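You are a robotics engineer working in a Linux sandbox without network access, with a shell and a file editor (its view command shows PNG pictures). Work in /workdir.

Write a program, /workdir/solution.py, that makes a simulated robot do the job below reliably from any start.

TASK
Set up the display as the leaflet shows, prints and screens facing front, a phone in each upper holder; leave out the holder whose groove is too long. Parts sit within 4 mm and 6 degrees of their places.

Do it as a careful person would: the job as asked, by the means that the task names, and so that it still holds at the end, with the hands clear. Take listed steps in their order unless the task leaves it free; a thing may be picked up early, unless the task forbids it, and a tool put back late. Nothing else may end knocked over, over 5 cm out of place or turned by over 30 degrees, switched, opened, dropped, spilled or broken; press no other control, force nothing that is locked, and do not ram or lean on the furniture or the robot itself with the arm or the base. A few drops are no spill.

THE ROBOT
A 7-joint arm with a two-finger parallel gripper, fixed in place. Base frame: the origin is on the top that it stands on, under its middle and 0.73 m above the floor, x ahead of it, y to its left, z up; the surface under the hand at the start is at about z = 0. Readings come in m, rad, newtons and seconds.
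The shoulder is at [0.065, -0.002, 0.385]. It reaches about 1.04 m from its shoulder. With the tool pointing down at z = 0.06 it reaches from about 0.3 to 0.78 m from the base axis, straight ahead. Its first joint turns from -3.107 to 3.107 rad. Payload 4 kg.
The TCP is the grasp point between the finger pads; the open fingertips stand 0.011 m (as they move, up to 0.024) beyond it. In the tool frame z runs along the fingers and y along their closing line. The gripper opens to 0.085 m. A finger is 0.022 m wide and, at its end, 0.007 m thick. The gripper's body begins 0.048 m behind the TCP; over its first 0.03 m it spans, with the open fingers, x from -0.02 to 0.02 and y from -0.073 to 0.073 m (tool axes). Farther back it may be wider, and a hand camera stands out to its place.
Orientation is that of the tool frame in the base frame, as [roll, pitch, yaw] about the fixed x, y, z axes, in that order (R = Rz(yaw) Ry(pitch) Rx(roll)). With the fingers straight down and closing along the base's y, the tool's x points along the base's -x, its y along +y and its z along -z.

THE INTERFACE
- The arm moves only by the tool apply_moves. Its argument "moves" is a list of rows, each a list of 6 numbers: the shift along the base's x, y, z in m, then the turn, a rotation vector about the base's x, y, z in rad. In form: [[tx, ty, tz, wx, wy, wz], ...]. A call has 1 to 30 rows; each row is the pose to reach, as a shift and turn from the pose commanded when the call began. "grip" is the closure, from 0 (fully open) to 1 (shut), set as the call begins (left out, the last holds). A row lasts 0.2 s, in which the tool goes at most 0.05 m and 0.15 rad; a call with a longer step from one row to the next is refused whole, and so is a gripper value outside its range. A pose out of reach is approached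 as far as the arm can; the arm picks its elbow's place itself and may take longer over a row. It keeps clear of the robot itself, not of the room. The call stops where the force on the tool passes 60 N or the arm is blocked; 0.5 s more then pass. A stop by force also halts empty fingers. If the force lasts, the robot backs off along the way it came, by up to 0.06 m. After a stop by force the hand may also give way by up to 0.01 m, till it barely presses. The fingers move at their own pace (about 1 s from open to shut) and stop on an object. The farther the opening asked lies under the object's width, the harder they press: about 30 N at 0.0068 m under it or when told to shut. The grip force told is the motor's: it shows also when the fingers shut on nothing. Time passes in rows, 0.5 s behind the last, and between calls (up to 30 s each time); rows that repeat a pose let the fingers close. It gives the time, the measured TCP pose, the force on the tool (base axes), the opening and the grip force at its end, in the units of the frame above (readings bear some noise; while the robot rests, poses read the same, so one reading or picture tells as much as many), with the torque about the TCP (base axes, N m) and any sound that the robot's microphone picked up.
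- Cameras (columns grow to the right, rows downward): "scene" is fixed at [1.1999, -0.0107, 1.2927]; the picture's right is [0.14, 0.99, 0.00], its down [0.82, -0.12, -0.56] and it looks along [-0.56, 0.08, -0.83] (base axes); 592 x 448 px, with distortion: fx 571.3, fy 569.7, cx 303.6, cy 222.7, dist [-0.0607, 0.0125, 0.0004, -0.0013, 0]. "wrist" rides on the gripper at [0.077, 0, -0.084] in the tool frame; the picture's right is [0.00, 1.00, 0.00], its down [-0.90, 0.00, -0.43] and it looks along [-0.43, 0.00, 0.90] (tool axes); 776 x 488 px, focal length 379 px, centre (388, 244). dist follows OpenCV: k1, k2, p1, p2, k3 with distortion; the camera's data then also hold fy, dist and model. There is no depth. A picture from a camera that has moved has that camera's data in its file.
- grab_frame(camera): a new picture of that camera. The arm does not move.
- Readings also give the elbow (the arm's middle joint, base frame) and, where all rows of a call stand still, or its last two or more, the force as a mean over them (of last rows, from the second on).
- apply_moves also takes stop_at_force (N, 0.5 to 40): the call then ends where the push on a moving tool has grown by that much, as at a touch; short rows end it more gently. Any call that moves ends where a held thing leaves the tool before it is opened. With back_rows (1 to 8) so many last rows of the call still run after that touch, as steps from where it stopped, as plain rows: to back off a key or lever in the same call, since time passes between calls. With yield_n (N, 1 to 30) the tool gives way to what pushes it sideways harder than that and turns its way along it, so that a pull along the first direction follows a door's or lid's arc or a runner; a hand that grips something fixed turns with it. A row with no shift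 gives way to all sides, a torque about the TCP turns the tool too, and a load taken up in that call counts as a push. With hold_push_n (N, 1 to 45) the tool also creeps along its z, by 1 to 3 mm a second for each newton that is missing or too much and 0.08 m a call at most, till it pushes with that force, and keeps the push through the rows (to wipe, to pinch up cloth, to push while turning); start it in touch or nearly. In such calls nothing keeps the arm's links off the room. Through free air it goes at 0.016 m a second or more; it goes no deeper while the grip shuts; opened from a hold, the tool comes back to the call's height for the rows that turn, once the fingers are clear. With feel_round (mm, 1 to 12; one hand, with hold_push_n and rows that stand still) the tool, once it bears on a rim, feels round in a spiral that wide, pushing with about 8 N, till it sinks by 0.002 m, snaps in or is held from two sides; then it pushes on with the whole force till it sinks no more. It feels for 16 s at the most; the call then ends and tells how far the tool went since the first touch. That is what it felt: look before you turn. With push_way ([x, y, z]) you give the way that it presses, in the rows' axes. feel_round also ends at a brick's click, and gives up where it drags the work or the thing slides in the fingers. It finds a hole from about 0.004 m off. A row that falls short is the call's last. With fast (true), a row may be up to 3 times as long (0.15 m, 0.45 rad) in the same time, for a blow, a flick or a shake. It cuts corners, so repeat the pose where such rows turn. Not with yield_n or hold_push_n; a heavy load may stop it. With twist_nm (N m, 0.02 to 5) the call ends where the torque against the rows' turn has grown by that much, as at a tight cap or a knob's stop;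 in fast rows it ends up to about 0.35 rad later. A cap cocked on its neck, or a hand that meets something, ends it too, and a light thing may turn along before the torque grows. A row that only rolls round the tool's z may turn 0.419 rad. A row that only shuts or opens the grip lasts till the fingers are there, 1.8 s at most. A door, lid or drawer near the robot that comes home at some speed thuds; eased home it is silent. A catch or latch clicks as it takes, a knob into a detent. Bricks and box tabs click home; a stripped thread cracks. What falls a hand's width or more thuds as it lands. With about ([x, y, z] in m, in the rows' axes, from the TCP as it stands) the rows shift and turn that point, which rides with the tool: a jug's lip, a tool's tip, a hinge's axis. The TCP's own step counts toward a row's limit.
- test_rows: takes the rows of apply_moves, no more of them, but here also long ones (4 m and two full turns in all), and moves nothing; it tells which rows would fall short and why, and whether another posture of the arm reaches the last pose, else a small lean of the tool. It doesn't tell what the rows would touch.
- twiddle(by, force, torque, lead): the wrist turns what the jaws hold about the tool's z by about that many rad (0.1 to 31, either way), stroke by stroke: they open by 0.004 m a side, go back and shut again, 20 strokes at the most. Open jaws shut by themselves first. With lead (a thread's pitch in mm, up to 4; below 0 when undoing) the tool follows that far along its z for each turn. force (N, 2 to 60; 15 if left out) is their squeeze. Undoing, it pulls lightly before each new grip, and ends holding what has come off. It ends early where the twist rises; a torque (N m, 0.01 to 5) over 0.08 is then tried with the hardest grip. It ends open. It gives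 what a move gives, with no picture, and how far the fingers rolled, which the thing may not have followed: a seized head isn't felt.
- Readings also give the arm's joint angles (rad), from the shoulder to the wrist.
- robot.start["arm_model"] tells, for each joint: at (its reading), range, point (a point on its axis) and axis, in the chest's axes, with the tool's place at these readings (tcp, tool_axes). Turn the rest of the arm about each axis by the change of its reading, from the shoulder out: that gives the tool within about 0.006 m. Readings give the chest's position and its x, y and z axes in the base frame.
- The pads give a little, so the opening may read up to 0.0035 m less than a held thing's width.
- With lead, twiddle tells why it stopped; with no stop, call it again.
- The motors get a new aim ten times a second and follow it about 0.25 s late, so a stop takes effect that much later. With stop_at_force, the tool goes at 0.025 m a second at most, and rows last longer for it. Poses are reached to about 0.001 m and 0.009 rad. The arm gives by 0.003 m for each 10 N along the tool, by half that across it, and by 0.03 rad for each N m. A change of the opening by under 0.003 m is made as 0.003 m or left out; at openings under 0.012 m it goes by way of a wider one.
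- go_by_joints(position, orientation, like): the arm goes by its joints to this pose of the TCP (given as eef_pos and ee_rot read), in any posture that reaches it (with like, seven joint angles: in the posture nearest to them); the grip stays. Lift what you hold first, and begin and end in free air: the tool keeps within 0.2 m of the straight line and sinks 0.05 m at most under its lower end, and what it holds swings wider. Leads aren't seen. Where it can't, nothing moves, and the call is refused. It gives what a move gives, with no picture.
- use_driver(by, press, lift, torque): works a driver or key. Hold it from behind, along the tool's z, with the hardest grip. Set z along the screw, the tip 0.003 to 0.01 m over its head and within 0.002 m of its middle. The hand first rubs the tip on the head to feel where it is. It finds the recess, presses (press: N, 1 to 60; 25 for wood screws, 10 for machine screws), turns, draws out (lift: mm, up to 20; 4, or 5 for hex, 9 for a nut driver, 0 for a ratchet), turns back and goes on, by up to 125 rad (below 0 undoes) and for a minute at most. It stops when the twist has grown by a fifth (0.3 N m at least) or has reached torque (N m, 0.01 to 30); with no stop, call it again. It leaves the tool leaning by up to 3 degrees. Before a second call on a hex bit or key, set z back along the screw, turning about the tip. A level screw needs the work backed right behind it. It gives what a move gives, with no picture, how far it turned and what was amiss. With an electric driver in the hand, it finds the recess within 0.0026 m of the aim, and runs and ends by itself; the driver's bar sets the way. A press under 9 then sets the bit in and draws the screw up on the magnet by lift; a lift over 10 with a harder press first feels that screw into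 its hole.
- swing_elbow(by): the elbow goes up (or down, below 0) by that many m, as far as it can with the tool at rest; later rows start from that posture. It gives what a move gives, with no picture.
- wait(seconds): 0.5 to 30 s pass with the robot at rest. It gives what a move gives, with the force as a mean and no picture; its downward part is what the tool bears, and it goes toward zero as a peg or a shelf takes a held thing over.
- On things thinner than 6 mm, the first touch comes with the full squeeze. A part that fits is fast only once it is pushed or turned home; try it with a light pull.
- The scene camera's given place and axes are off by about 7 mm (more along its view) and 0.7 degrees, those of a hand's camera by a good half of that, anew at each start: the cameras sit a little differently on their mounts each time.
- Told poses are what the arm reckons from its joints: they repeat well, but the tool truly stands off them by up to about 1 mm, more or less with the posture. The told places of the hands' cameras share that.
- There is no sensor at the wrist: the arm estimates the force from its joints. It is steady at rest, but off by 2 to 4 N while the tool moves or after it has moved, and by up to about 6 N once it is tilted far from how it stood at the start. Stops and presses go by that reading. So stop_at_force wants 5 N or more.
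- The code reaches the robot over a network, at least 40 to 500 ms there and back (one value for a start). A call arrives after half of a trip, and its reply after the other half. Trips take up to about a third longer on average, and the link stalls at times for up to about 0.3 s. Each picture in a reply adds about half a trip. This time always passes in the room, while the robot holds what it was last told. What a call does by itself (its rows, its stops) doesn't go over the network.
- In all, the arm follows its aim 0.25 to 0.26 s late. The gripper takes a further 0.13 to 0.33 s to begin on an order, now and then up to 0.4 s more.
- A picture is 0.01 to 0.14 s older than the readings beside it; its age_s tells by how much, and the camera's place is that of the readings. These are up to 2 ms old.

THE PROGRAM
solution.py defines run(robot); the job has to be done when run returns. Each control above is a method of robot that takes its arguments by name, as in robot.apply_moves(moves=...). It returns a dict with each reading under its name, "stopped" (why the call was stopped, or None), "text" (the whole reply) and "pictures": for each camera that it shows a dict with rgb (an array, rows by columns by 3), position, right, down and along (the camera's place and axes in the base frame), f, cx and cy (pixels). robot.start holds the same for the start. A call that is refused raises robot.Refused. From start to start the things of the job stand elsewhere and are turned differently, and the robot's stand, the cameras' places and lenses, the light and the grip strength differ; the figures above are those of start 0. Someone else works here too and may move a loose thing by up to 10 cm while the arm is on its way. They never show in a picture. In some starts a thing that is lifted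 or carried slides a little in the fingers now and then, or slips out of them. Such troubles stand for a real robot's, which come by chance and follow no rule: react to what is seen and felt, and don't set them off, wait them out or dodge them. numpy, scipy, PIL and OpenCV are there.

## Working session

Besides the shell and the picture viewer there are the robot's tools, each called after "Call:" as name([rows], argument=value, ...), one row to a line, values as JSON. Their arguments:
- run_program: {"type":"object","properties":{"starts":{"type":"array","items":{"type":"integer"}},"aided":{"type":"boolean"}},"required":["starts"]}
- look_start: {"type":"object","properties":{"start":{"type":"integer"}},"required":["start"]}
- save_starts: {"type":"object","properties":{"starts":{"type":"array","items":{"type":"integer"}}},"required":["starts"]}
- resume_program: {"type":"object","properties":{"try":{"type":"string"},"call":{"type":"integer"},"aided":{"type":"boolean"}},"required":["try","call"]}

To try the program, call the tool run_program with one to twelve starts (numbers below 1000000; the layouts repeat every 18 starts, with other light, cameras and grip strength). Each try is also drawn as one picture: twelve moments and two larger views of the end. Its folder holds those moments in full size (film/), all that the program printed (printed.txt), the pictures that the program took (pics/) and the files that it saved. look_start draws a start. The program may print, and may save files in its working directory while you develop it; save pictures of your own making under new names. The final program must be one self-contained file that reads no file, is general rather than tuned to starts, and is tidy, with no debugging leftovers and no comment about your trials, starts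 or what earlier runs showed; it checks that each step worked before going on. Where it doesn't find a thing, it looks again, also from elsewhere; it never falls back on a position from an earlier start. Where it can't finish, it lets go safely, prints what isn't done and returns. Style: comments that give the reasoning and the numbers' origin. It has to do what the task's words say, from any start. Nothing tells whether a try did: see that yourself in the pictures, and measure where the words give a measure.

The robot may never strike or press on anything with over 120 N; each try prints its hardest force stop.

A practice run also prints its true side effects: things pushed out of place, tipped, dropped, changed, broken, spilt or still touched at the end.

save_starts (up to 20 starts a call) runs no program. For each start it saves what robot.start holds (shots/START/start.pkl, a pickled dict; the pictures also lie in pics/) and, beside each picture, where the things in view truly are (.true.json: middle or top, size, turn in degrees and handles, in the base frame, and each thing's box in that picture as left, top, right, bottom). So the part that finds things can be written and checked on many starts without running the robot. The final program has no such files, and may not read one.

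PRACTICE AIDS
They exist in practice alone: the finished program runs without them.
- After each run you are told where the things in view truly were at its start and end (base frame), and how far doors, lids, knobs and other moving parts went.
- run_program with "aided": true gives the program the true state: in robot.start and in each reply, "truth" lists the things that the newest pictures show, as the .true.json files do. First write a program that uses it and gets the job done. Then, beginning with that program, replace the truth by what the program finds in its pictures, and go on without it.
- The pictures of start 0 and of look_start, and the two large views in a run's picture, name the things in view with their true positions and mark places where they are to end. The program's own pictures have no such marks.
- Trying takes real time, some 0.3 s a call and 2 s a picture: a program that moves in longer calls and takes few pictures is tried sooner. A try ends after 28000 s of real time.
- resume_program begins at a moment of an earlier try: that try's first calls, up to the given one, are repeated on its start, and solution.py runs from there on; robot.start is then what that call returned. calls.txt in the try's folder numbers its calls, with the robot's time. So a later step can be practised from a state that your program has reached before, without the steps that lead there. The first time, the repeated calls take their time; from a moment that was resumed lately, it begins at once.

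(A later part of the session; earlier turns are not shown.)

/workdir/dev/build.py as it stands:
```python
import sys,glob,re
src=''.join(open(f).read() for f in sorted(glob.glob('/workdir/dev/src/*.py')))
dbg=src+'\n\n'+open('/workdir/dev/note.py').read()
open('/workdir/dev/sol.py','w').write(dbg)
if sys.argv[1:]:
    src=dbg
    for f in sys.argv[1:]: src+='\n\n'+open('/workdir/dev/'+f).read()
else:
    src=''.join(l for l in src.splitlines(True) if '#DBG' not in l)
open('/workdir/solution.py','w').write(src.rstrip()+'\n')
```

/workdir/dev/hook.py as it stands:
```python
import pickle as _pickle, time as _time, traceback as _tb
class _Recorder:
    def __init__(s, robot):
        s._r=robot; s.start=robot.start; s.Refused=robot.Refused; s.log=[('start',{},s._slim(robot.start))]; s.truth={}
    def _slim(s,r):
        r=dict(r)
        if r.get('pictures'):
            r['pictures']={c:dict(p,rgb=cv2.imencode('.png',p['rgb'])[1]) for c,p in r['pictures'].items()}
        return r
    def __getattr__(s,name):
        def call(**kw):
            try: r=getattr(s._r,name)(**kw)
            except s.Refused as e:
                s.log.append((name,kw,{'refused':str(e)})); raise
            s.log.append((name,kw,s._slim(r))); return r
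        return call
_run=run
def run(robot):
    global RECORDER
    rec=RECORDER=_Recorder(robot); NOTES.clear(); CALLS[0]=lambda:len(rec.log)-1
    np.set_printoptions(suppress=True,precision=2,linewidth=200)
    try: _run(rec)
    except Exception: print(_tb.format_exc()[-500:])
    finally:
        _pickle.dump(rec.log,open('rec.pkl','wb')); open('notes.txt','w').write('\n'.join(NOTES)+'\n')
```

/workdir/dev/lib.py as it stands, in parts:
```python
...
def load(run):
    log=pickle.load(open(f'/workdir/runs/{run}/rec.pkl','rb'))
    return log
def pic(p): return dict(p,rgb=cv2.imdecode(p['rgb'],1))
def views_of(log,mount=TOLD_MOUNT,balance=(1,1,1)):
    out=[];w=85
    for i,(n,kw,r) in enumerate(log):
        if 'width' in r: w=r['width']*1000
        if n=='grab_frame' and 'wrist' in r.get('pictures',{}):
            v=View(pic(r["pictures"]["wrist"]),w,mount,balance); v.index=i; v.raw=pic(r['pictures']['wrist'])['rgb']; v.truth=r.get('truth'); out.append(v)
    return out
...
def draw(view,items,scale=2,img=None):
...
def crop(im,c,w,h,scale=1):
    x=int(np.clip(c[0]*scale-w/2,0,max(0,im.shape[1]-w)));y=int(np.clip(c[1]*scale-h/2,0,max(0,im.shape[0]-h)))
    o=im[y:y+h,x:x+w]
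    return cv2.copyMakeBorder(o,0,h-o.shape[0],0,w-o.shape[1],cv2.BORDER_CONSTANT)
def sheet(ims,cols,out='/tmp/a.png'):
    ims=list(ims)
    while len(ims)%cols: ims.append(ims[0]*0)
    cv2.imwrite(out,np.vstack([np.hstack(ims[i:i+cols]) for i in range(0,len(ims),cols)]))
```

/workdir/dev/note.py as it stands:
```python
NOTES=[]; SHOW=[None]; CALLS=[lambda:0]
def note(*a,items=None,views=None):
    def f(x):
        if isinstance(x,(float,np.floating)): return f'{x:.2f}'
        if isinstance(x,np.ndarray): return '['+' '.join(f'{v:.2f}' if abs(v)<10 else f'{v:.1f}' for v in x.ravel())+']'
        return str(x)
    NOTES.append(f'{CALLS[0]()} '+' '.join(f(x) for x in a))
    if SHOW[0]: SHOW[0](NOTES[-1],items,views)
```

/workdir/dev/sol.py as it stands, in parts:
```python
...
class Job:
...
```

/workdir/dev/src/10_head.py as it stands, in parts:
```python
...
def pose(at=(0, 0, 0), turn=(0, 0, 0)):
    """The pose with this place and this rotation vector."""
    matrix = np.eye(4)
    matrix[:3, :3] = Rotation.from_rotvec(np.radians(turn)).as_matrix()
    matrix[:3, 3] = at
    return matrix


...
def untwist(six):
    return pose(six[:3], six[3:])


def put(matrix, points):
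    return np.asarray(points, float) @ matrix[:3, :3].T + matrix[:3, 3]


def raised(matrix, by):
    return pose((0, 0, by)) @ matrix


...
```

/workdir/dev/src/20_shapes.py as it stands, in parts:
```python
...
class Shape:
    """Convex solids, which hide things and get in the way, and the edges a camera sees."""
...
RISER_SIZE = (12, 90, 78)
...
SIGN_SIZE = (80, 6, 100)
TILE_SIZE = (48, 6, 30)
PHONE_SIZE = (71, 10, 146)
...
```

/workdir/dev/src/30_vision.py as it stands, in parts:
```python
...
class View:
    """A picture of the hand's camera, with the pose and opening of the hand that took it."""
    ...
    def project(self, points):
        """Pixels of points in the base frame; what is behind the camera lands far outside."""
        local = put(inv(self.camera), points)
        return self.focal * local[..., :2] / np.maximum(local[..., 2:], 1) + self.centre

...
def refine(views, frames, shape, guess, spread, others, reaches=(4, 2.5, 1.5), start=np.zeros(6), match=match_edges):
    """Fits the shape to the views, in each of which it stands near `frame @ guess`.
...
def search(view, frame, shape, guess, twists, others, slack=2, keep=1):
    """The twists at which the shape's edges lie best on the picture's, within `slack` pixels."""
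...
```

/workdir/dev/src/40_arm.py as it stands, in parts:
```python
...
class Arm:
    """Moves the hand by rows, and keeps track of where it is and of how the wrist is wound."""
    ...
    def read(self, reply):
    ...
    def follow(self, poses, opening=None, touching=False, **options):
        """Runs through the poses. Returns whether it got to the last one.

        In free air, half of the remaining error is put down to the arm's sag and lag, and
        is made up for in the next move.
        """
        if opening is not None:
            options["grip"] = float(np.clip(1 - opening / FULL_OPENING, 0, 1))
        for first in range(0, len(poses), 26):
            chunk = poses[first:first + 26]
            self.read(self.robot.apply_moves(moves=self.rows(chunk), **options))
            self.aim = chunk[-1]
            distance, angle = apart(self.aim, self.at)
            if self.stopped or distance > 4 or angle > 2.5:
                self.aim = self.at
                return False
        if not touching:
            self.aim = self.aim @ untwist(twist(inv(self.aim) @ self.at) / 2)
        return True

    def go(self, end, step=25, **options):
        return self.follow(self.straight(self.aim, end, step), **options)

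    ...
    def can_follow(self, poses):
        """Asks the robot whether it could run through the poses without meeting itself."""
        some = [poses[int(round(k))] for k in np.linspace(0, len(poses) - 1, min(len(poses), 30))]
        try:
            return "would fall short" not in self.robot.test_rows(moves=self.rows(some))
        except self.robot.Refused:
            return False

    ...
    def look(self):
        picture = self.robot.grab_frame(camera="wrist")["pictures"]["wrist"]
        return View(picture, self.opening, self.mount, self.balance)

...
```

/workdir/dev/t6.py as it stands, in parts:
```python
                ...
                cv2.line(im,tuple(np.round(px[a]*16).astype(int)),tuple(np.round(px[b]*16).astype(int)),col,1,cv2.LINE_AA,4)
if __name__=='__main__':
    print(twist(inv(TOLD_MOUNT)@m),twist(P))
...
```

View /workdir/runs/010_start0/film.png

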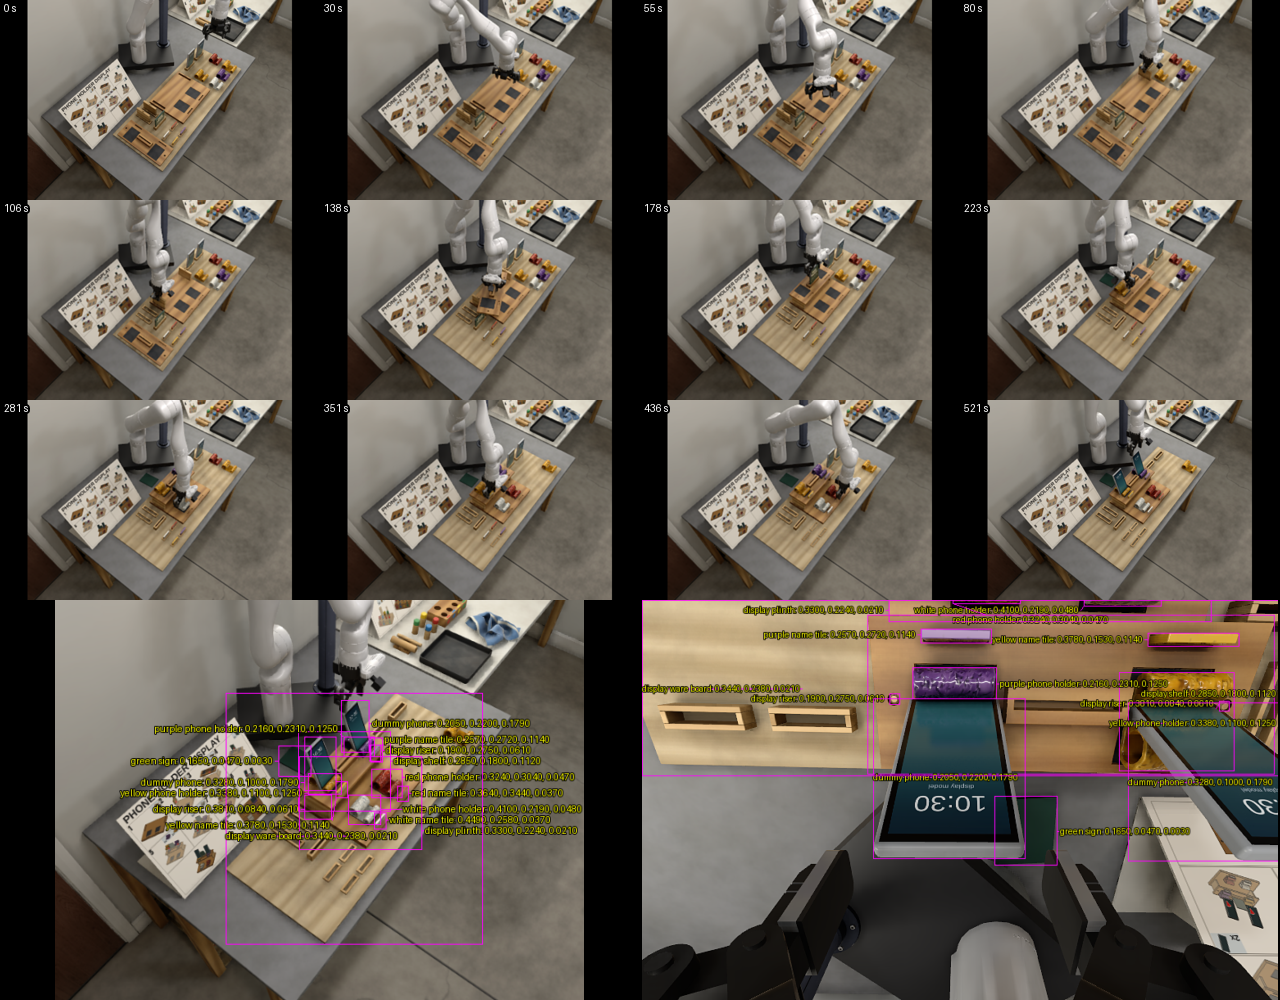

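```bash
cd /workdir/dev; cat > replay.py <<'EOF'
"""replay.py run [regex] [cols] [scale]: replays a recorded run through the present code; draws notes that match"""
import re
from lib import *
class End(BaseException): pass
class Fake:
    class Refused(Exception): pass
    def __init__(s,log): s.log=log; s.i=0; s.start=s.fat(log[0][2])
    def fat(s,r):
        r=dict(r)
        if r.get('pictures'): r['pictures']={c:pic(p) for c,p in r['pictures'].items()}
        return r
    def __getattr__(s,name):
        def call(**kw):
            if s.i+1>=len(s.log): raise End('log over')
            n,k,r=s.log[s.i+1]
            if n!=name:
                if name=='test_rows': return {'every row is in reach':True}
                if name=='apply_moves' and s.last is not None and s.loose: return s.last
                if s.loose:
                    while s.log[s.i+1][0]!=name:
                        s.i+=1
                        if s.i+1>=len(s.log): raise End('log over')
                    n,k,r=s.log[s.i+1]
                else: raise End(f'call {s.i+1}: {name} for {n}')
            s.i+=1
            if 'refused' in r: raise s.Refused(r['refused'])
            if name=='apply_moves': s.last=r
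            return s.fat(r)
        return call
    last=None; loose=True
_init=View.__init__
def init(self,p,*a,**k): _init(self,p,*a,**k); self.raw=p['rgb']
View.__init__=init
def overlay(v,items,scale,size):
    im=draw(v,[(p.shape,w,(0,255,0)) for p,w in items],scale)
    p,w=items[0]; c=v.project(put(w,np.concatenate(p.shape.corners))); c=np.clip(c,0,(776,488)); c=(c.min(0)+c.max(0))/2
    return crop(im,c,*size,scale)
if __name__=='__main__':
    f=Fake(load(sys.argv[1])); sol.CALLS[0]=lambda:f.i
    pat=sys.argv[2] if len(sys.argv)>2 else '$^'; cols=int(sys.argv[3]) if len(sys.argv)>3 else 3; scale=float(sys.argv[4]) if len(sys.argv)>4 else 1.2
    stop=int(sys.argv[5]) if len(sys.argv)>5 else 1e9
    ims=[]
    def show(t,items,views):
        if f.i>stop: raise End('stop')
        if re.search(pat,t):
            print(t)
            for v in views or []:
                im=overlay(v,items,scale,(1560//cols,int(1560//cols*.8))) if items else cv2.resize(v.raw[:,:,::-1],(1560//cols,int(1560//cols*.8)))
                cv2.putText(im,t[:30],(3,14),0,.5,(0,255,255),1); ims.append(im)
    sol.SHOW[0]=show
    t0=time.time()
    try: sol.run(f)
    except End as e: print('END',e)
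    print('cpu',round(time.time()-t0))
    if ims: sheet(ims,cols)
EOF
python3 replay.py 010_start0 '^(29|69|88|129|184|265) held' 3 1.2
```

```text
29 held riser [0.09 0.20 -0.51 0.32 -0.20 -0.11] 0.83 115
69 held shelf [0.38 0.18 -0.17 0.02 -0.03 -0.16] 0.85 271
88 held sign [-3.30 0.21 2.36 0.33 -4.29 0.28] 0.65 156
129 held purple holder [0.84 0.16 -2.71 0.35 -1.32 0.12] 0.61 187
184 held yellow name tile [-0.70 0.10 1.23 0.18 0.46 -0.09] 0.77 84
265 held phone [-2.01 0.05 1.91 -0.28 1.19 0.57] 0.61 210
cpu 11
```

View /tmp/a.png

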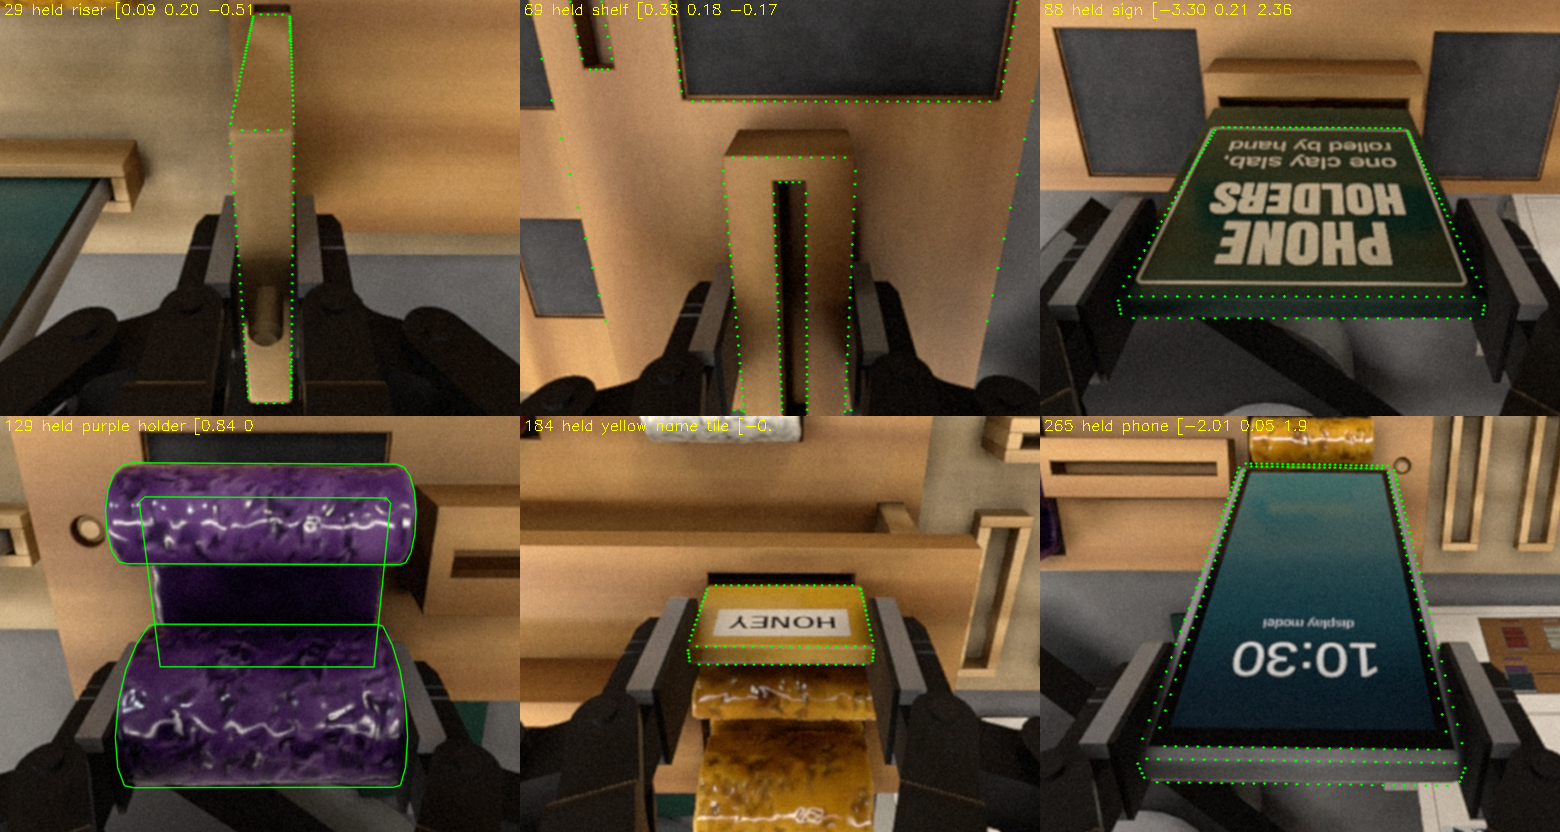

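```bash
cd /workdir/dev; cat > t8.py <<'EOF'
from lib import *
log=load(sys.argv[1])
rng=[tuple(map(int,a.split('-'))) for a in sys.argv[2:]]
def P(r):
    M=np.eye(4); M[:3,:3]=Rotation.from_euler('xyz',r['ee_rot']).as_matrix(); M[:3,3]=np.array(r['eef_pos'])*1e3; return M
cmd=P(log[0][2])[:3,3]; last=None
for i,(n,kw,r) in enumerate(log):
    if n=='apply_moves':
        at=P(r)[:3,3]; step=np.array(kw['moves'][-1][:3])*1e3
        cmd=cmd+step
        if r['stopped']: cmd=at.copy()
        if any(a<=i<=b for a,b in rng): print(i,len(kw['moves']),'step',step,'moved',at-last,'at-cmd',at-cmd,'dq',((np.array(r['joint angles'])-q)*1000).round(),'F',r['force'],'STOP' if r['stopped'] else '')
        last=at;q=np.array(r['joint angles'])
EOF
python3 t8.py 010_start0 28-37 48-55 68-75 203-211 238-251
```

```text
28 25 step [-223.08  245.76  -14.06] moved [-222.9  246.   -14.5] at-cmd [ 0.48  0.33 -0.03] dq [ 962.   -7.   14.  157. -193. -157. -784.] F [-1.0, 1.8, -0.3] 
30 2 step [-0.16  0.53 -6.49] moved [-0.8  0.1 -6.7] at-cmd [-0.16 -0.1  -0.23] dq [ 21.  17.  16.   5.   5. -26. -14.] F [-2.5, 2.8, -0.3] 
31 2 step [0.39 0.25 0.3 ] moved [ 1.2 -0.1  1. ] at-cmd [ 0.64 -0.45  0.46] dq [-4. -3. -2. -2.  0.  3.  4.] F [-1.0, 2.7, -0.7] 
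32 2 step [-0.57  0.33 -0.5 ] moved [-1.   1.  -1.2] at-cmd [ 0.21  0.22 -0.24] dq [ 5.  5.  2. -1.  0. -2. -4.] F [-2.0, 1.1, -1.5] 
33 2 step [ 0.23 -0.47  0.46] moved [-0.1 -1.   0.7] at-cmd [-0.12 -0.31 -0.  ] dq [-1. -4.  0.  3.  0.  0.  2.] F [-0.7, 0.2, 0.0] 
34 2 step [ 0.31  0.33 -0.1 ] moved [ 0.  -0.1 -0.1] at-cmd [-0.43 -0.74 -0.01] dq [0. 0. 0. 0. 0. 0. 0.] F [-0.7, 0.2, -0.1] 
35 18 step [  0.   0. -26.] moved [  0.7   1.1 -14.7] at-cmd [0. 0. 0.] dq [  5.  46.   8.  -2.   3. -42.  -2.] F [-0.2, 0.4, 2.0] STOP
36 1 step [0. 0. 0.] moved [0. 0. 0.] at-cmd [0. 0. 0.] dq [0. 0. 0. 0. 0. 0. 0.] F [0.0, 0.7, 1.4] 
37 1 step [0. 0. 0.] moved [0.  0.1 0. ] at-cmd [0.  0.1 0. ] dq [0. 0. 0. 0. 0. 0. 0.] F [0.2, 0.7, 1.3] 
48 13 step [-72.19  97.84 -14.21] moved [-72.1  98.1 -14.5] at-cmd [ 0.19 -0.28 -0.03] dq [ 335.  -28.   66.  210.  -28. -187. -263.] F [-1.8, 0.9, -0.2] 
50 2 step [-1.27 -0.78 -5.41] moved [-1.6 -1.3 -5.5] at-cmd [-0.14 -0.8  -0.11] dq [ 14.  11.  16.  15.   2. -35. -11.] F [-0.9, 0.6, -0.5] 
51 2 step [0.14 0.37 0.04] moved [ 0.2  1.  -0.2] at-cmd [-0.09 -0.17 -0.36] dq [ 2.  1.  2. -1.  0.  0. -2.] F [-1.9, 1.1, -1.4] 
52 2 step [-0.02 -0.43  0.2 ] moved [-0.1 -1.1 -0.1] at-cmd [-0.17 -0.84 -0.66] dq [-3.  0.  0.  1.  2. -4.  2.] F [-0.7, 2.7, -1.1] 
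53 2 step [0.06 0.45 0.28] moved [0.2 1.1 0.8] at-cmd [-0.04 -0.19 -0.14] dq [ 3. -1. -2. -1. -2.  4. -2.] F [-1.6, 0.5, -0.2] 
54 2 step [-0.1  -0.43 -0.36] moved [-0.4 -1.1 -0.2] at-cmd [-0.34 -0.86  0.01] dq [-3.  0.  0.  1.  2. -2.  2.] F [-0.1, 1.4, -0.7] 
55 18 step [  0.   0. -26.] moved [ -0.2   0.5 -15.8] at-cmd [0. 0. 0.] dq [ 14.  47.  17.   2.   5. -47.  -7.] F [-0.7, 1.1, 1.5] STOP
68 11 step [-93.64  14.33 -25.  ] moved [-93.2  14.7 -25.1] at-cmd [ 0.76  0.12 -0.13] dq [ 243.  -21.   63.  246. -170. -215. -441.] F [-1.1, 1.7, -1.9] 
70 2 step [-0.48  0.82 -5.89] moved [-0.8  0.1 -5.8] at-cmd [ 0.44 -0.6  -0.04] dq [ -9.  17. -12.   5. -14. -24.   1.] F [-0.5, 1.2, -1.7] 
71 2 step [0.04 0.45 0.  ] moved [0.3 1.2 0.1] at-cmd [0.7  0.14 0.06] dq [ 4.  0.  2. -2.  0.  3. -3.] F [-1.1, -0.2, -3.2] 
72 2 step [-0.2  -0.51 -0.08] moved [-0.2 -1.2  0.4] at-cmd [ 0.69 -0.55  0.54] dq [-2.  0. -2.  4.  0. -2.  3.] F [-1.2, 0.5, -3.4] 
73 2 step [-0.04  0.45 -0.4 ] moved [ 0.4  1.3 -1.1] at-cmd [ 1.13  0.29 -0.17] dq [ 2.  4.  0. -4. -1. -1. -1.] F [-0.5, 0.7, -3.4] 
74 2 step [-0.36 -0.59  0.48] moved [-1.5 -1.   0.4] at-cmd [-0.01 -0.12 -0.25] dq [ 0. -4. -2.  5.  0. -4.  0.] F [-2.1, 1.5, -3.2] 
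75 17 step [  0.   0. -25.] moved [  0.4  -0.5 -13.3] at-cmd [0. 0. 0.] dq [-27.  44. -33.   9. -23. -54.  17.] F [-1.5, 1.1, -3.0] STOP
203 4 step [-12.95  -2.43 -25.  ] moved [-13.2  -2.  -25.5] at-cmd [-0.05  0.32 -0.01] dq [  64.   51.   49.   51.   36. -101.  -61.] F [0.2, -0.5, 1.2] 
205 2 step [ 1.05  1.54 -5.56] moved [ 1.3  0.8 -5.8] at-cmd [ 0.19 -0.43 -0.25] dq [ -7.  19.   2.  -5.  -1. -10.   0.] F [-1.3, 1.3, 0.6] 
206 2 step [-0.25  0.43  0.08] moved [0.1 0.1 0.2] at-cmd [ 0.55 -0.76 -0.13] dq [ 0. -1.  0.  0.  0.  0.  0.] F [-1.1, 1.3, 0.5] 
207 2 step [-0.33  0.35 -0.08] moved [-0.9  1.1 -0.3] at-cmd [-0.02 -0.01 -0.35] dq [ 6.  1.  0.  0. -2.  0. -4.] F [1.5, -0.2, 0.5] 
208 2 step [ 0.39 -0.53  0.16] moved [0.  0.  0.1] at-cmd [-0.41  0.52 -0.41] dq [0. 0. 0. 0. 0. 0. 0.] F [1.6, -0.3, 0.6] 
209 2 step [ 0.39 -0.53  0.08] moved [ 1.  -1.1  0.1] at-cmd [ 0.2  -0.05 -0.39] dq [-4. -1.  0.  0.  2. -2.  4.] F [-1.0, 1.3, 0.3] 
210 15 step [  0.   0. -22.] moved [-0.2 -0.3 -4.4] at-cmd [0. 0. 0.] dq [  2.  12.   5.   3.   3. -14.   0.] F [-2.2, 0.5, 0.4] STOP
211 1 step [0. 0. 0.] moved [0.1 0.1 0. ] at-cmd [0.1 0.1 0. ] dq [ 5.  3.  2. -7.  0. 14. -2.] F [-0.9, 2.7, 1.4] 
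238 19 step [-166.55  191.12  -13.83] moved [-165.9  191.1  -13.7] at-cmd [ 0.51  0.02 -0.23] dq [ 574.  -26.   81.  135.  -61. -131. -499.] F [-1.4, 2.8, -0.6] 
240 2 step [ 1.09  1.65 -4.47] moved [ 0.2  1.6 -4.5] at-cmd [-0.38 -0.04 -0.26] dq [ 4. 10.  3. -5.  2. -6.  0.] F [-0.2, 1.2, -0.4] 
241 2 step [0.51 0.09 0.02] moved [1.4 0.1 0.1] at-cmd [ 0.51 -0.03 -0.17] dq [-2.  2.  0. -2.  0.  2.  1.] F [-0.6, 0.5, -0.2] 
242 2 step [-0.61  0.01 -0.06] moved [-1.2 -0.1 -0.1] at-cmd [-0.08 -0.14 -0.21] dq [ 2. -2.  0.  2.  0. -2. -1.] F [-1.2, 1.4, 1.0] 
243 2 step [0.35 0.09 0.02] moved [0. 0. 0.] at-cmd [-0.43 -0.22 -0.23] dq [0. 0. 0. 0. 0. 0. 0.] F [-1.2, 1.5, 1.0] 
244 2 step [0.35 0.09 0.02] moved [ 1.  -0.2 -0.1] at-cmd [ 0.22 -0.51 -0.34] dq [-2.  2.  0. -2.  0.  2.  1.] F [-1.7, 0.2, 0.6] 
245 15 step [  0.   0. -22.] moved [ 0.   0.9 -3.5] at-cmd [0. 0. 0.] dq [ 4.  7.  4. -2.  0. -7. -1.] F [-1.8, 1.1, 0.5] STOP
246 2 step [-1.05 -1.09  3.62] moved [-1.6 -1.5  3. ] at-cmd [-0.55 -0.41 -0.62] dq [-7. -4. -9. -7. -5. 25.  7.] F [-1.3, 1.9, 0.0] 
247 2 step [0.44 0.33 0.5 ] moved [1.1 0.  1.6] at-cmd [ 0.12 -0.74  0.48] dq [-2. -1. -2. -2.  0.  3.  1.] F [-0.5, 1.1, 0.0] 
248 2 step [-0.44  0.33 -0.78] moved [-0.9  1.  -1.2] at-cmd [-0.34 -0.07  0.07] dq [ 3.  3.  2.  0.  0. -2. -1.] F [-0.5, 3.0, 0.1] 
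249 2 step [ 0.28 -0.47  0.18] moved [ 0.7 -1.   0. ] at-cmd [ 0.08 -0.6  -0.11] dq [-3. -2.  0.  0.  0. -1.  1.] F [-1.8, 1.9, 0.4] 
250 2 step [-0.28  0.33  0.18] moved [-1.1  0.3 -0.4] at-cmd [-0.73 -0.63 -0.69] dq [ 2.  0.  0.  4.  0. -2. -1.] F [-1.8, 1.0, -0.5] 
251 15 step [  0.   0. -22.] moved [  0.4   0.4 -11. ] at-cmd [0. 0. 0.] dq [  7.  25.   9.  -4.   3. -21.  -4.] F [-1.2, 1.1, 0.8] STOP
```

```bash
cd /workdir/dev; cat > exp1.py <<'EOF'
def run(robot):
    import pickle
    if 'arm_model' not in robot.start or 'ee_rot' not in robot.start:
        print('keys',list(robot.start))
        st=pickle.load(open('/workdir/shots/0/start.pkl','rb'))
        r=robot.wait(seconds=0.5); robot.start=dict(st,**r)
    arm=Arm(robot); R=pose(turn=(0,0,135))[:3,:3]
    base=pose(np.array((1.05,1.54,-5.56)))@arm.at   # 2 mm over the rim by the estimate
    for dx,dy in ((0,1.5),(1.3,-1.3),(0,-2.5),(-2,0)):
        arm.go(pose(R@(dx,dy,0))@base); arm.follow([arm.aim])
        t=robot.log[-1][2]['clock']
        r=robot.apply_moves(moves=[[0]*6]*10,hold_push_n=8,feel_round=4,push_way=[0,0,-1]); arm.read(r); arm.aim=arm.at
        print((dx,dy),R.T@(arm.at[:3,3]-base[:3,3]),arm.force,round(r['clock']-t,1),[l for l in r['text'].split('\n') if l.split(':')[0] not in ('clock','eef_pos','ee_rot','force','wrist_torque','width','grip_force','joint angles','elbow','chest position','chest axes') and 'joints allow' not in l])
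        arm.go(raised(arm.at,base[2,3]+6-arm.at[2,3]),4); arm.look()
EOF
python3 build.py exp1.py hook.py; sed -n 200,206p ../runs/010_start0/calls.txt
```

```text
200 363.6 s apply_moves
201 365.4 s apply_moves
202 371.4 s apply_moves
203 372.8 s apply_moves
204 372.9 s grab_frame
205 374.1 s apply_moves
206 375.1 s apply_moves
```

Call:
resume_program(try="010_start0", call=203)

```text
start 0: the program ran to its end; ended at 424 s after 20 calls; force stops 0; side effects: fair tile plum is still touched; picture: runs/011_start0/film.png
truly, at the start (base frame, m): display riser middle [0.454, -0.013, 0.057], turned 135.0 degrees; display riser middle [0.413, 0.028, 0.057], turned 135.0 degrees; display shelf middle [0.605, -0.022, 0.029], turned -135.0 degrees; green sign middle [0.502, 0.074, 0.062], turned 135.0 degrees; dummy phone middle [0.093, 0.327, 0.085], turned 135.0 degrees; yellow phone holder middle [0.194, 0.385, 0.033], turned 45.0 degrees; yellow name tile middle [0.626, 0.141, 0.027], turned 135.0 degrees; dummy phone middle [0.012, 0.408, 0.085], turned 135.0 degrees; purple phone holder middle [0.208, 0.527, 0.033], turned 45.0 degrees; purple name tile middle [0.573, 0.194, 0.027], turned 135.0 degrees; white phone holder middle [0.272, 0.463, 0.033], turned 45.0 degrees; white name tile middle [0.583, 0.099, 0.027], turned 135.0 degrees; red phone holder middle [0.067, 0.513, 0.032], turned 45.0 degrees; red name tile middle [0.53, 0.152, 0.027], turned 135.0 degrees; long yellow phone holder middle [0.142, 0.588, 0.033], turned 45.0 degrees; display plinth middle [0.33, 0.224, 0.021], turned 135.0 degrees
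truly, at the end (base frame, m): display riser middle [0.381, 0.084, 0.061], turned 135.0 degrees; display riser middle [0.189, 0.274, 0.061], turned 135.0 degrees; display shelf middle [0.285, 0.179, 0.112], turned 135.0 degrees; green sign middle [0.165, 0.047, 0.003], turned 139.0 degrees; dummy phone middle [0.093, 0.327, 0.085], turned 135.0 degrees; yellow phone holder middle [0.337, 0.109, 0.125], turned 45.0 degrees; yellow name tile middle [0.378, 0.152, 0.114], turned 135.0 degrees; dummy phone middle [0.012, 0.408, 0.085], turned 135.0 degrees; purple phone holder middle [0.216, 0.231, 0.125], turned 46.0 degrees; purple name tile middle [0.256, 0.272, 0.132], turned 136.0 degrees; white phone holder middle [0.41, 0.219, 0.048], turned 45.0 degrees; white name tile middle [0.583, 0.099, 0.027], turned 135.0 degrees; red phone holder middle [0.324, 0.304, 0.047], turned 45.0 degrees; red name tile middle [0.53, 0.152, 0.027], turned 135.0 degrees; display plinth middle [0.33, 0.224, 0.021], turned 135.0 degrees; display ware board middle [0.344, 0.238, 0.021], turned 135.0 degrees
(0, 1.5) [ -1.48  -0.57 -11.74] [-3.1 -1.3  7.9] 18.0 ['mean force: [-0.64, 1.31, 7.62]', 'the tool went since the first touch: [0.0022, 0.0002, 0.0]']
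(1.3, -1.3) [ -0.77   1.97 -11.54] [-1.3  0.1  1.1] 5.6 ['mean force: [-0.86, 0.7, 6.54]', 'the tool went since the first touch: [-0.0014, -0.0043, -0.0079]', 'stopped in row 10: it sank and bears again, or is held from two sides; the commanded pose is now the measured one']
(0, -2.5) [  0.5    2.68 -11.84] [-1.3  0.2 -0.1] 6.8 ['mean force: [-1.16, 0.86, 6.75]', 'the tool went since the first touch: [-0.0037, -0.0033, -0.0079]', 'stopped in row 10: it sank and bears again, or is held from two sides; the commanded pose is now the measured one']
(-2, 0) [  0.86   3.03 -11.64] [0.3 0.9 0. ] 7.3 ['mean force: [-1.36, 0.7, 6.58]', 'the tool went since the first touch: [-0.0042, -0.0005, -0.0078]', 'stopped in row 10: it sank and bears again, or is held from two sides; the commanded pose is now the measured one']
```

```bash
cd /workdir/dev; ls ../runs/011_start0/pics; python3 - <<'EOF'
from lib import *
vs=[v for v in views_of(load('010_start0')) if v.index==204]+views_of(load('011_start0'))
sheet([crop(draw(v,[],1.5),(388,230),390,400,1.5) for v in vs],5)
EOF
```

```text
247_wrist.json
247_wrist.png
252_wrist.json
252_wrist.png
258_wrist.json
258_wrist.png
263_wrist.json
263_wrist.png
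```

View /tmp/a.png

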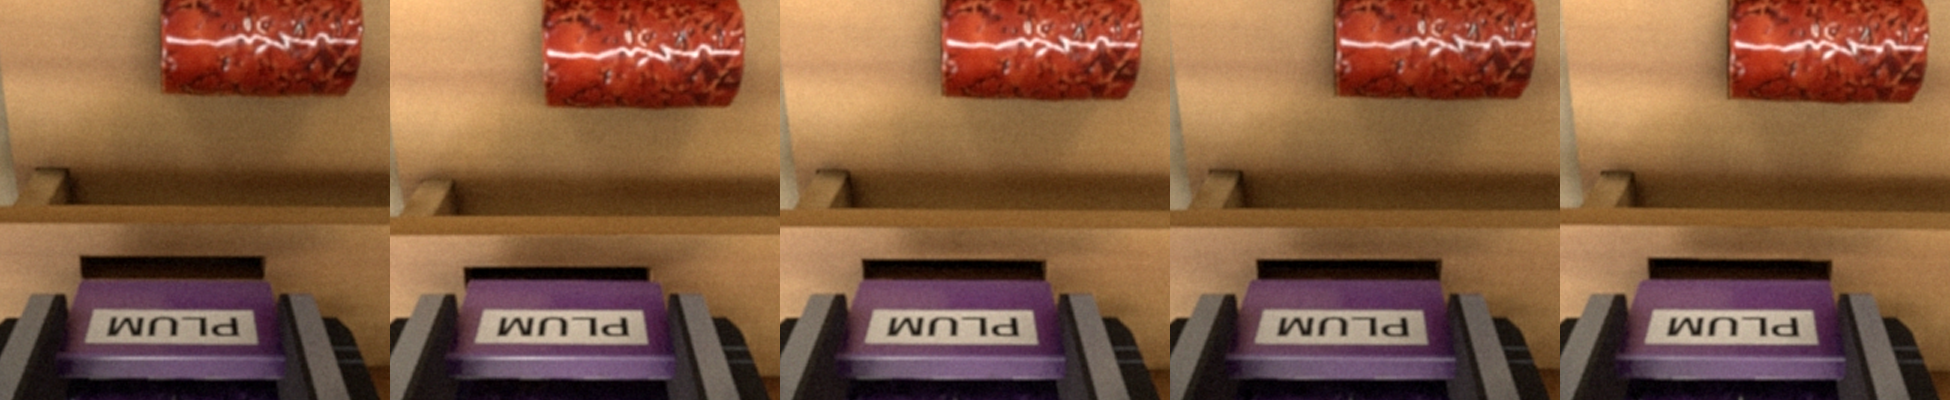

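```bash
cd /workdir/dev; cat > t9.py <<'EOF'
from replay import *
f=Fake(load('010_start0')); sol.CALLS[0]=lambda:f.i
got={}
def show(t,items,views):
    if items: got[' '.join(t.split()[:3])]=(items[0][0].shape,items[0][1],views[0],t)
sol.SHOW[0]=show
_ml=Job.measure_load
def ml(self,view):
    got[f'{f.i} nominal']=(self.load.shape,view.tool@self.held,view,self.held.copy()); return _ml(self,view)
Job.measure_load=ml
try: sol.run(f)
except End: pass
pickle.dump({k:(None,w,v,t) for k,(s,w,v,t) in got.items()},open('/tmp/got.pkl','wb'))
EOF
python3 t9.py; cat > t10.py <<'EOF'
from lib import *
got=pickle.load(open('/tmp/got.pkl','rb'))
def plate(size,ins):
    w,d,h=size; s=Shape().plate((w-2*ins,d-2*ins,h-2*ins)); return s,pose((0,0,ins))
for name,size,keys in (('tile',TILE_SIZE,(184,204,224,239)),('sign',SIGN_SIZE,(88,)),('phone',PHONE_SIZE,(265,286)),('riser',RISER_SIZE,(29,49))):
    for ins in (0,.2,.4,.8):
        out=[]
        for k in keys:
            _,W,v,held=got[f'{k} nominal']; s,up=plate(size,ins)
            o,sh,n=refine([v],[v.tool],s,held@up,(3,.7,2,.7,3,1.5),[],(5,3,1.5)); out.append(f'{o[[0,2,4]]} {sh:.2f}')
        print(name,ins,*out)
ims=[]
def face(v,W,size,res):
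    w,d,h=size; xs=np.arange(-w/2-4,w/2+4,res); zs=np.arange(h+4,-4,-res); X,Z=np.meshgrid(xs,zs)
    q=v.project(put(W,np.dstack([X,0*X-d/2,Z]))).astype(np.float32)
    im=cv2.remap(v.rgb[:,:,::-1].clip(0,255).astype(np.uint8),q,None,cv2.INTER_CUBIC)
    g=im.astype(float).sum(2)
    for nm,prof,ax in (('x',g[int(len(zs)*.3):int(len(zs)*.7)].mean(0),xs),('z',g[:,int(len(xs)*.3):int(len(xs)*.7)].mean(1),zs)):
        d1=np.gradient(cv2.GaussianBlur(prof[:,None],(0,0),2)[:,0]); pk=[i for i in range(1,len(d1)-1) if abs(d1[i])>=abs(d1[i-1]) and abs(d1[i])>abs(d1[i+1]) and abs(d1[i])>2.2]
        print(nm,[(round(float(ax[i]),1),int(d1[i])) for i in pk])
    return cv2.copyMakeBorder(im,0,1100-im.shape[0],0,10,0)
for size,k,ins,res in ((SIGN_SIZE,88,.2,.15),(TILE_SIZE,204,.3,.1),(TILE_SIZE,224,.3,.1),(PHONE_SIZE,286,.8,.15)):
    _,W,v,held=got[f'{k} nominal']; s,up=plate(size,ins)
    o,sh,n=refine([v],[v.tool],s,held@up,(3,.7,.1,.7,3,1.5),[],(5,3,1.5)); print(k,o)
    ims.append(face(v,v.tool@untwist(o)@held,size,res))
cv2.imwrite('/tmp/a.png',cv2.resize(np.hstack(ims),None,fx=.65,fy=.65))
EOF
python3 t10.py
```

```text
tile 0 [-0.69  1.25  0.43] 0.80 [-1.29  1.3   0.75] 0.88 [-1.99  1.39  0.9 ] 0.93 [-1.21  1.74  0.35] 0.93
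tile 0.2 [-0.24  0.12  1.34] 0.86 [-0.8   0.4   1.31] 0.85 [-1.21  0.18  1.31] 0.96 [-0.37  0.48  0.6 ] 0.95
tile 0.4 [ 0.21 -1.04  2.29] 0.95 [-0.78 -0.56  2.86] 0.82 [-0.5  -0.88  1.74] 0.83 [-0.13 -0.43  1.77] 0.73
tile 0.8 [ 1.54 -3.02  3.12] 0.68 [ 1.22 -1.88  1.89] 0.69 [ 0.95 -2.37  1.95] 0.76 [ 1.73 -1.86  1.09] 0.76
sign 0 [-0.57  0.99  0.47] 0.86
sign 0.2 [0.04 0.17 0.48] 0.90
sign 0.4 [ 0.61 -0.63  0.52] 0.83
sign 0.8 [ 1.21 -1.81  0.89] 0.92
phone 0 [-1.79  1.22  0.05] 0.73 [-1.62  0.81  0.16] 0.81
phone 0.2 [-1.07  0.86 -0.12] 0.68 [-0.84  0.09 -0.11] 0.78
phone 0.4 [-2.32  1.53 -0.21] 0.78 [-0.4  -0.49 -0.31] 0.65
phone 0.8 [-1.46  0.31 -0.24] 0.87 [-0.96  0.12 -0.41] 0.77
riser 0 [ 0.19 -0.67 -0.07] 0.85 [ 0.18  0.21 -0.33] 0.87
riser 0.2 [ 0.82 -1.71  0.22] 0.87 [ 1.07 -1.18  0.27] 0.93
riser 0.4 [ 1.89 -3.32  0.87] 0.79 [ 1.45 -1.82  0.31] 0.88
riser 0.8 [ 2.9  -4.22  1.88] 0.78 [ 3.13 -4.46  1.47] 0.71
88 [0.19 0.09 0.03 0.09 0.41 0.38]
x [(-39.7, -9), (-36.5, 38), (-35.2, -36), (-27.2, 16), (-25.0, 4), (-23.8, -16), (-22.6, 16), (-21.2, -4), (-19.4, -9), (-17.9, 12), (-16.6, -4), (-15.5, -5), (-14.5, 8), (-13.3, -4), (-11.6, -12), (-10.3, 19), (-8.3, 2), (-7.0, -18), (-5.3, 6), (-3.5, 18), (-2.3, -3), (-0.7, -6), (0.4, 3), (1.6, 3), (3.4, -15), (4.6, 13), (5.8, -4), (7.4, -2), (8.5, 6), (10.3, -8), (11.5, 16), (12.5, -4), (13.6, 7), (14.6, -13), (15.7, 11), (17.2, -4), (18.5, -8), (20.8, 10), (22.0, -9), (23.2, 6), (25.0, -8), (26.9, -10), (35.3, 35), (36.7, -35), (39.5, 8)]
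z [(101.0, 3), (99.8, -4), (96.3, 39), (95.1, -38), (90.0, 29), (84.3, 2), (80.9, -4), (74.3, -24), (71.1, 28), (67.8, -5), (65.6, 4), (62.6, -3), (59.4, 7), (56.3, -24), (46.5, 12), (40.7, -11), (35.7, 10), (29.9, -9), (21.6, 12), (19.1, -12), (0.5, -5)]
204 [-0.9   0.05 -0.   -0.27  2.19 -0.33]
x [(-27.5, -18), (-26.0, 4), (-18.4, 14), (-14.4, -13), (-13.1, 12), (-10.2, -4), (-8.9, 6), (-7.5, -15), (-6.2, 15), (-1.0, -13), (0.2, 12), (3.7, -12), (4.9, 13), (6.6, -15), (7.7, 9), (9.7, 3), (10.9, -2), (12.6, -9), (13.7, 14), (18.3, -13), (20.7, -2), (22.2, -2), (25.1, -5)]
z [(30.6, 12), (29.4, -16), (25.4, 17), (22.8, -9), (17.5, -2), (16.3, 11), (13.6, -16), (0.5, -9)]
224 [-1.14  0.14 -0.02  0.26  1.68  0.13]
x [(-27.6, -16), (-26.3, 8), (-23.9, 13), (-22.2, 2), (-20.2, 2), (-18.3, 3), (-14.4, -7), (-13.3, 6), (-9.7, 4), (-8.3, -12), (-7.3, 11), (-4.6, -11), (-3.6, 12), (-1.9, -5), (-0.4, 3), (0.6, -3), (2.4, 5), (3.8, -12), (4.9, 11), (9.1, -12), (10.1, 10), (11.4, -3), (13.4, 2), (18.4, -4), (21.7, -2), (23.7, -14), (25.2, -3), (27.0, -2)]
z [(31.1, 3), (30.1, -3), (28.8, -3), (25.6, 2), (22.3, -8), (20.2, -2), (16.9, 10), (13.7, -2), (1.0, -19)]
286 [-0.86 -0.59  0.01  0.04 -0.44 -0.26]
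x [(-36.4, 15), (-34.0, -37), (-31.1, 15), (29.0, -16), (32.0, 39), (34.4, -6)]
z [(149.5, 18), (148.5, -4), (146.2, 4), (145.3, -5), (143.4, -33), (138.7, 6), (123.6, 23), (121.9, -8), (117.0, -2), (113.8, 14), (112.2, -28), (105.7, 15), (102.7, -16), (1.9, -11), (-1.2, 8), (-3.5, -3)]
```

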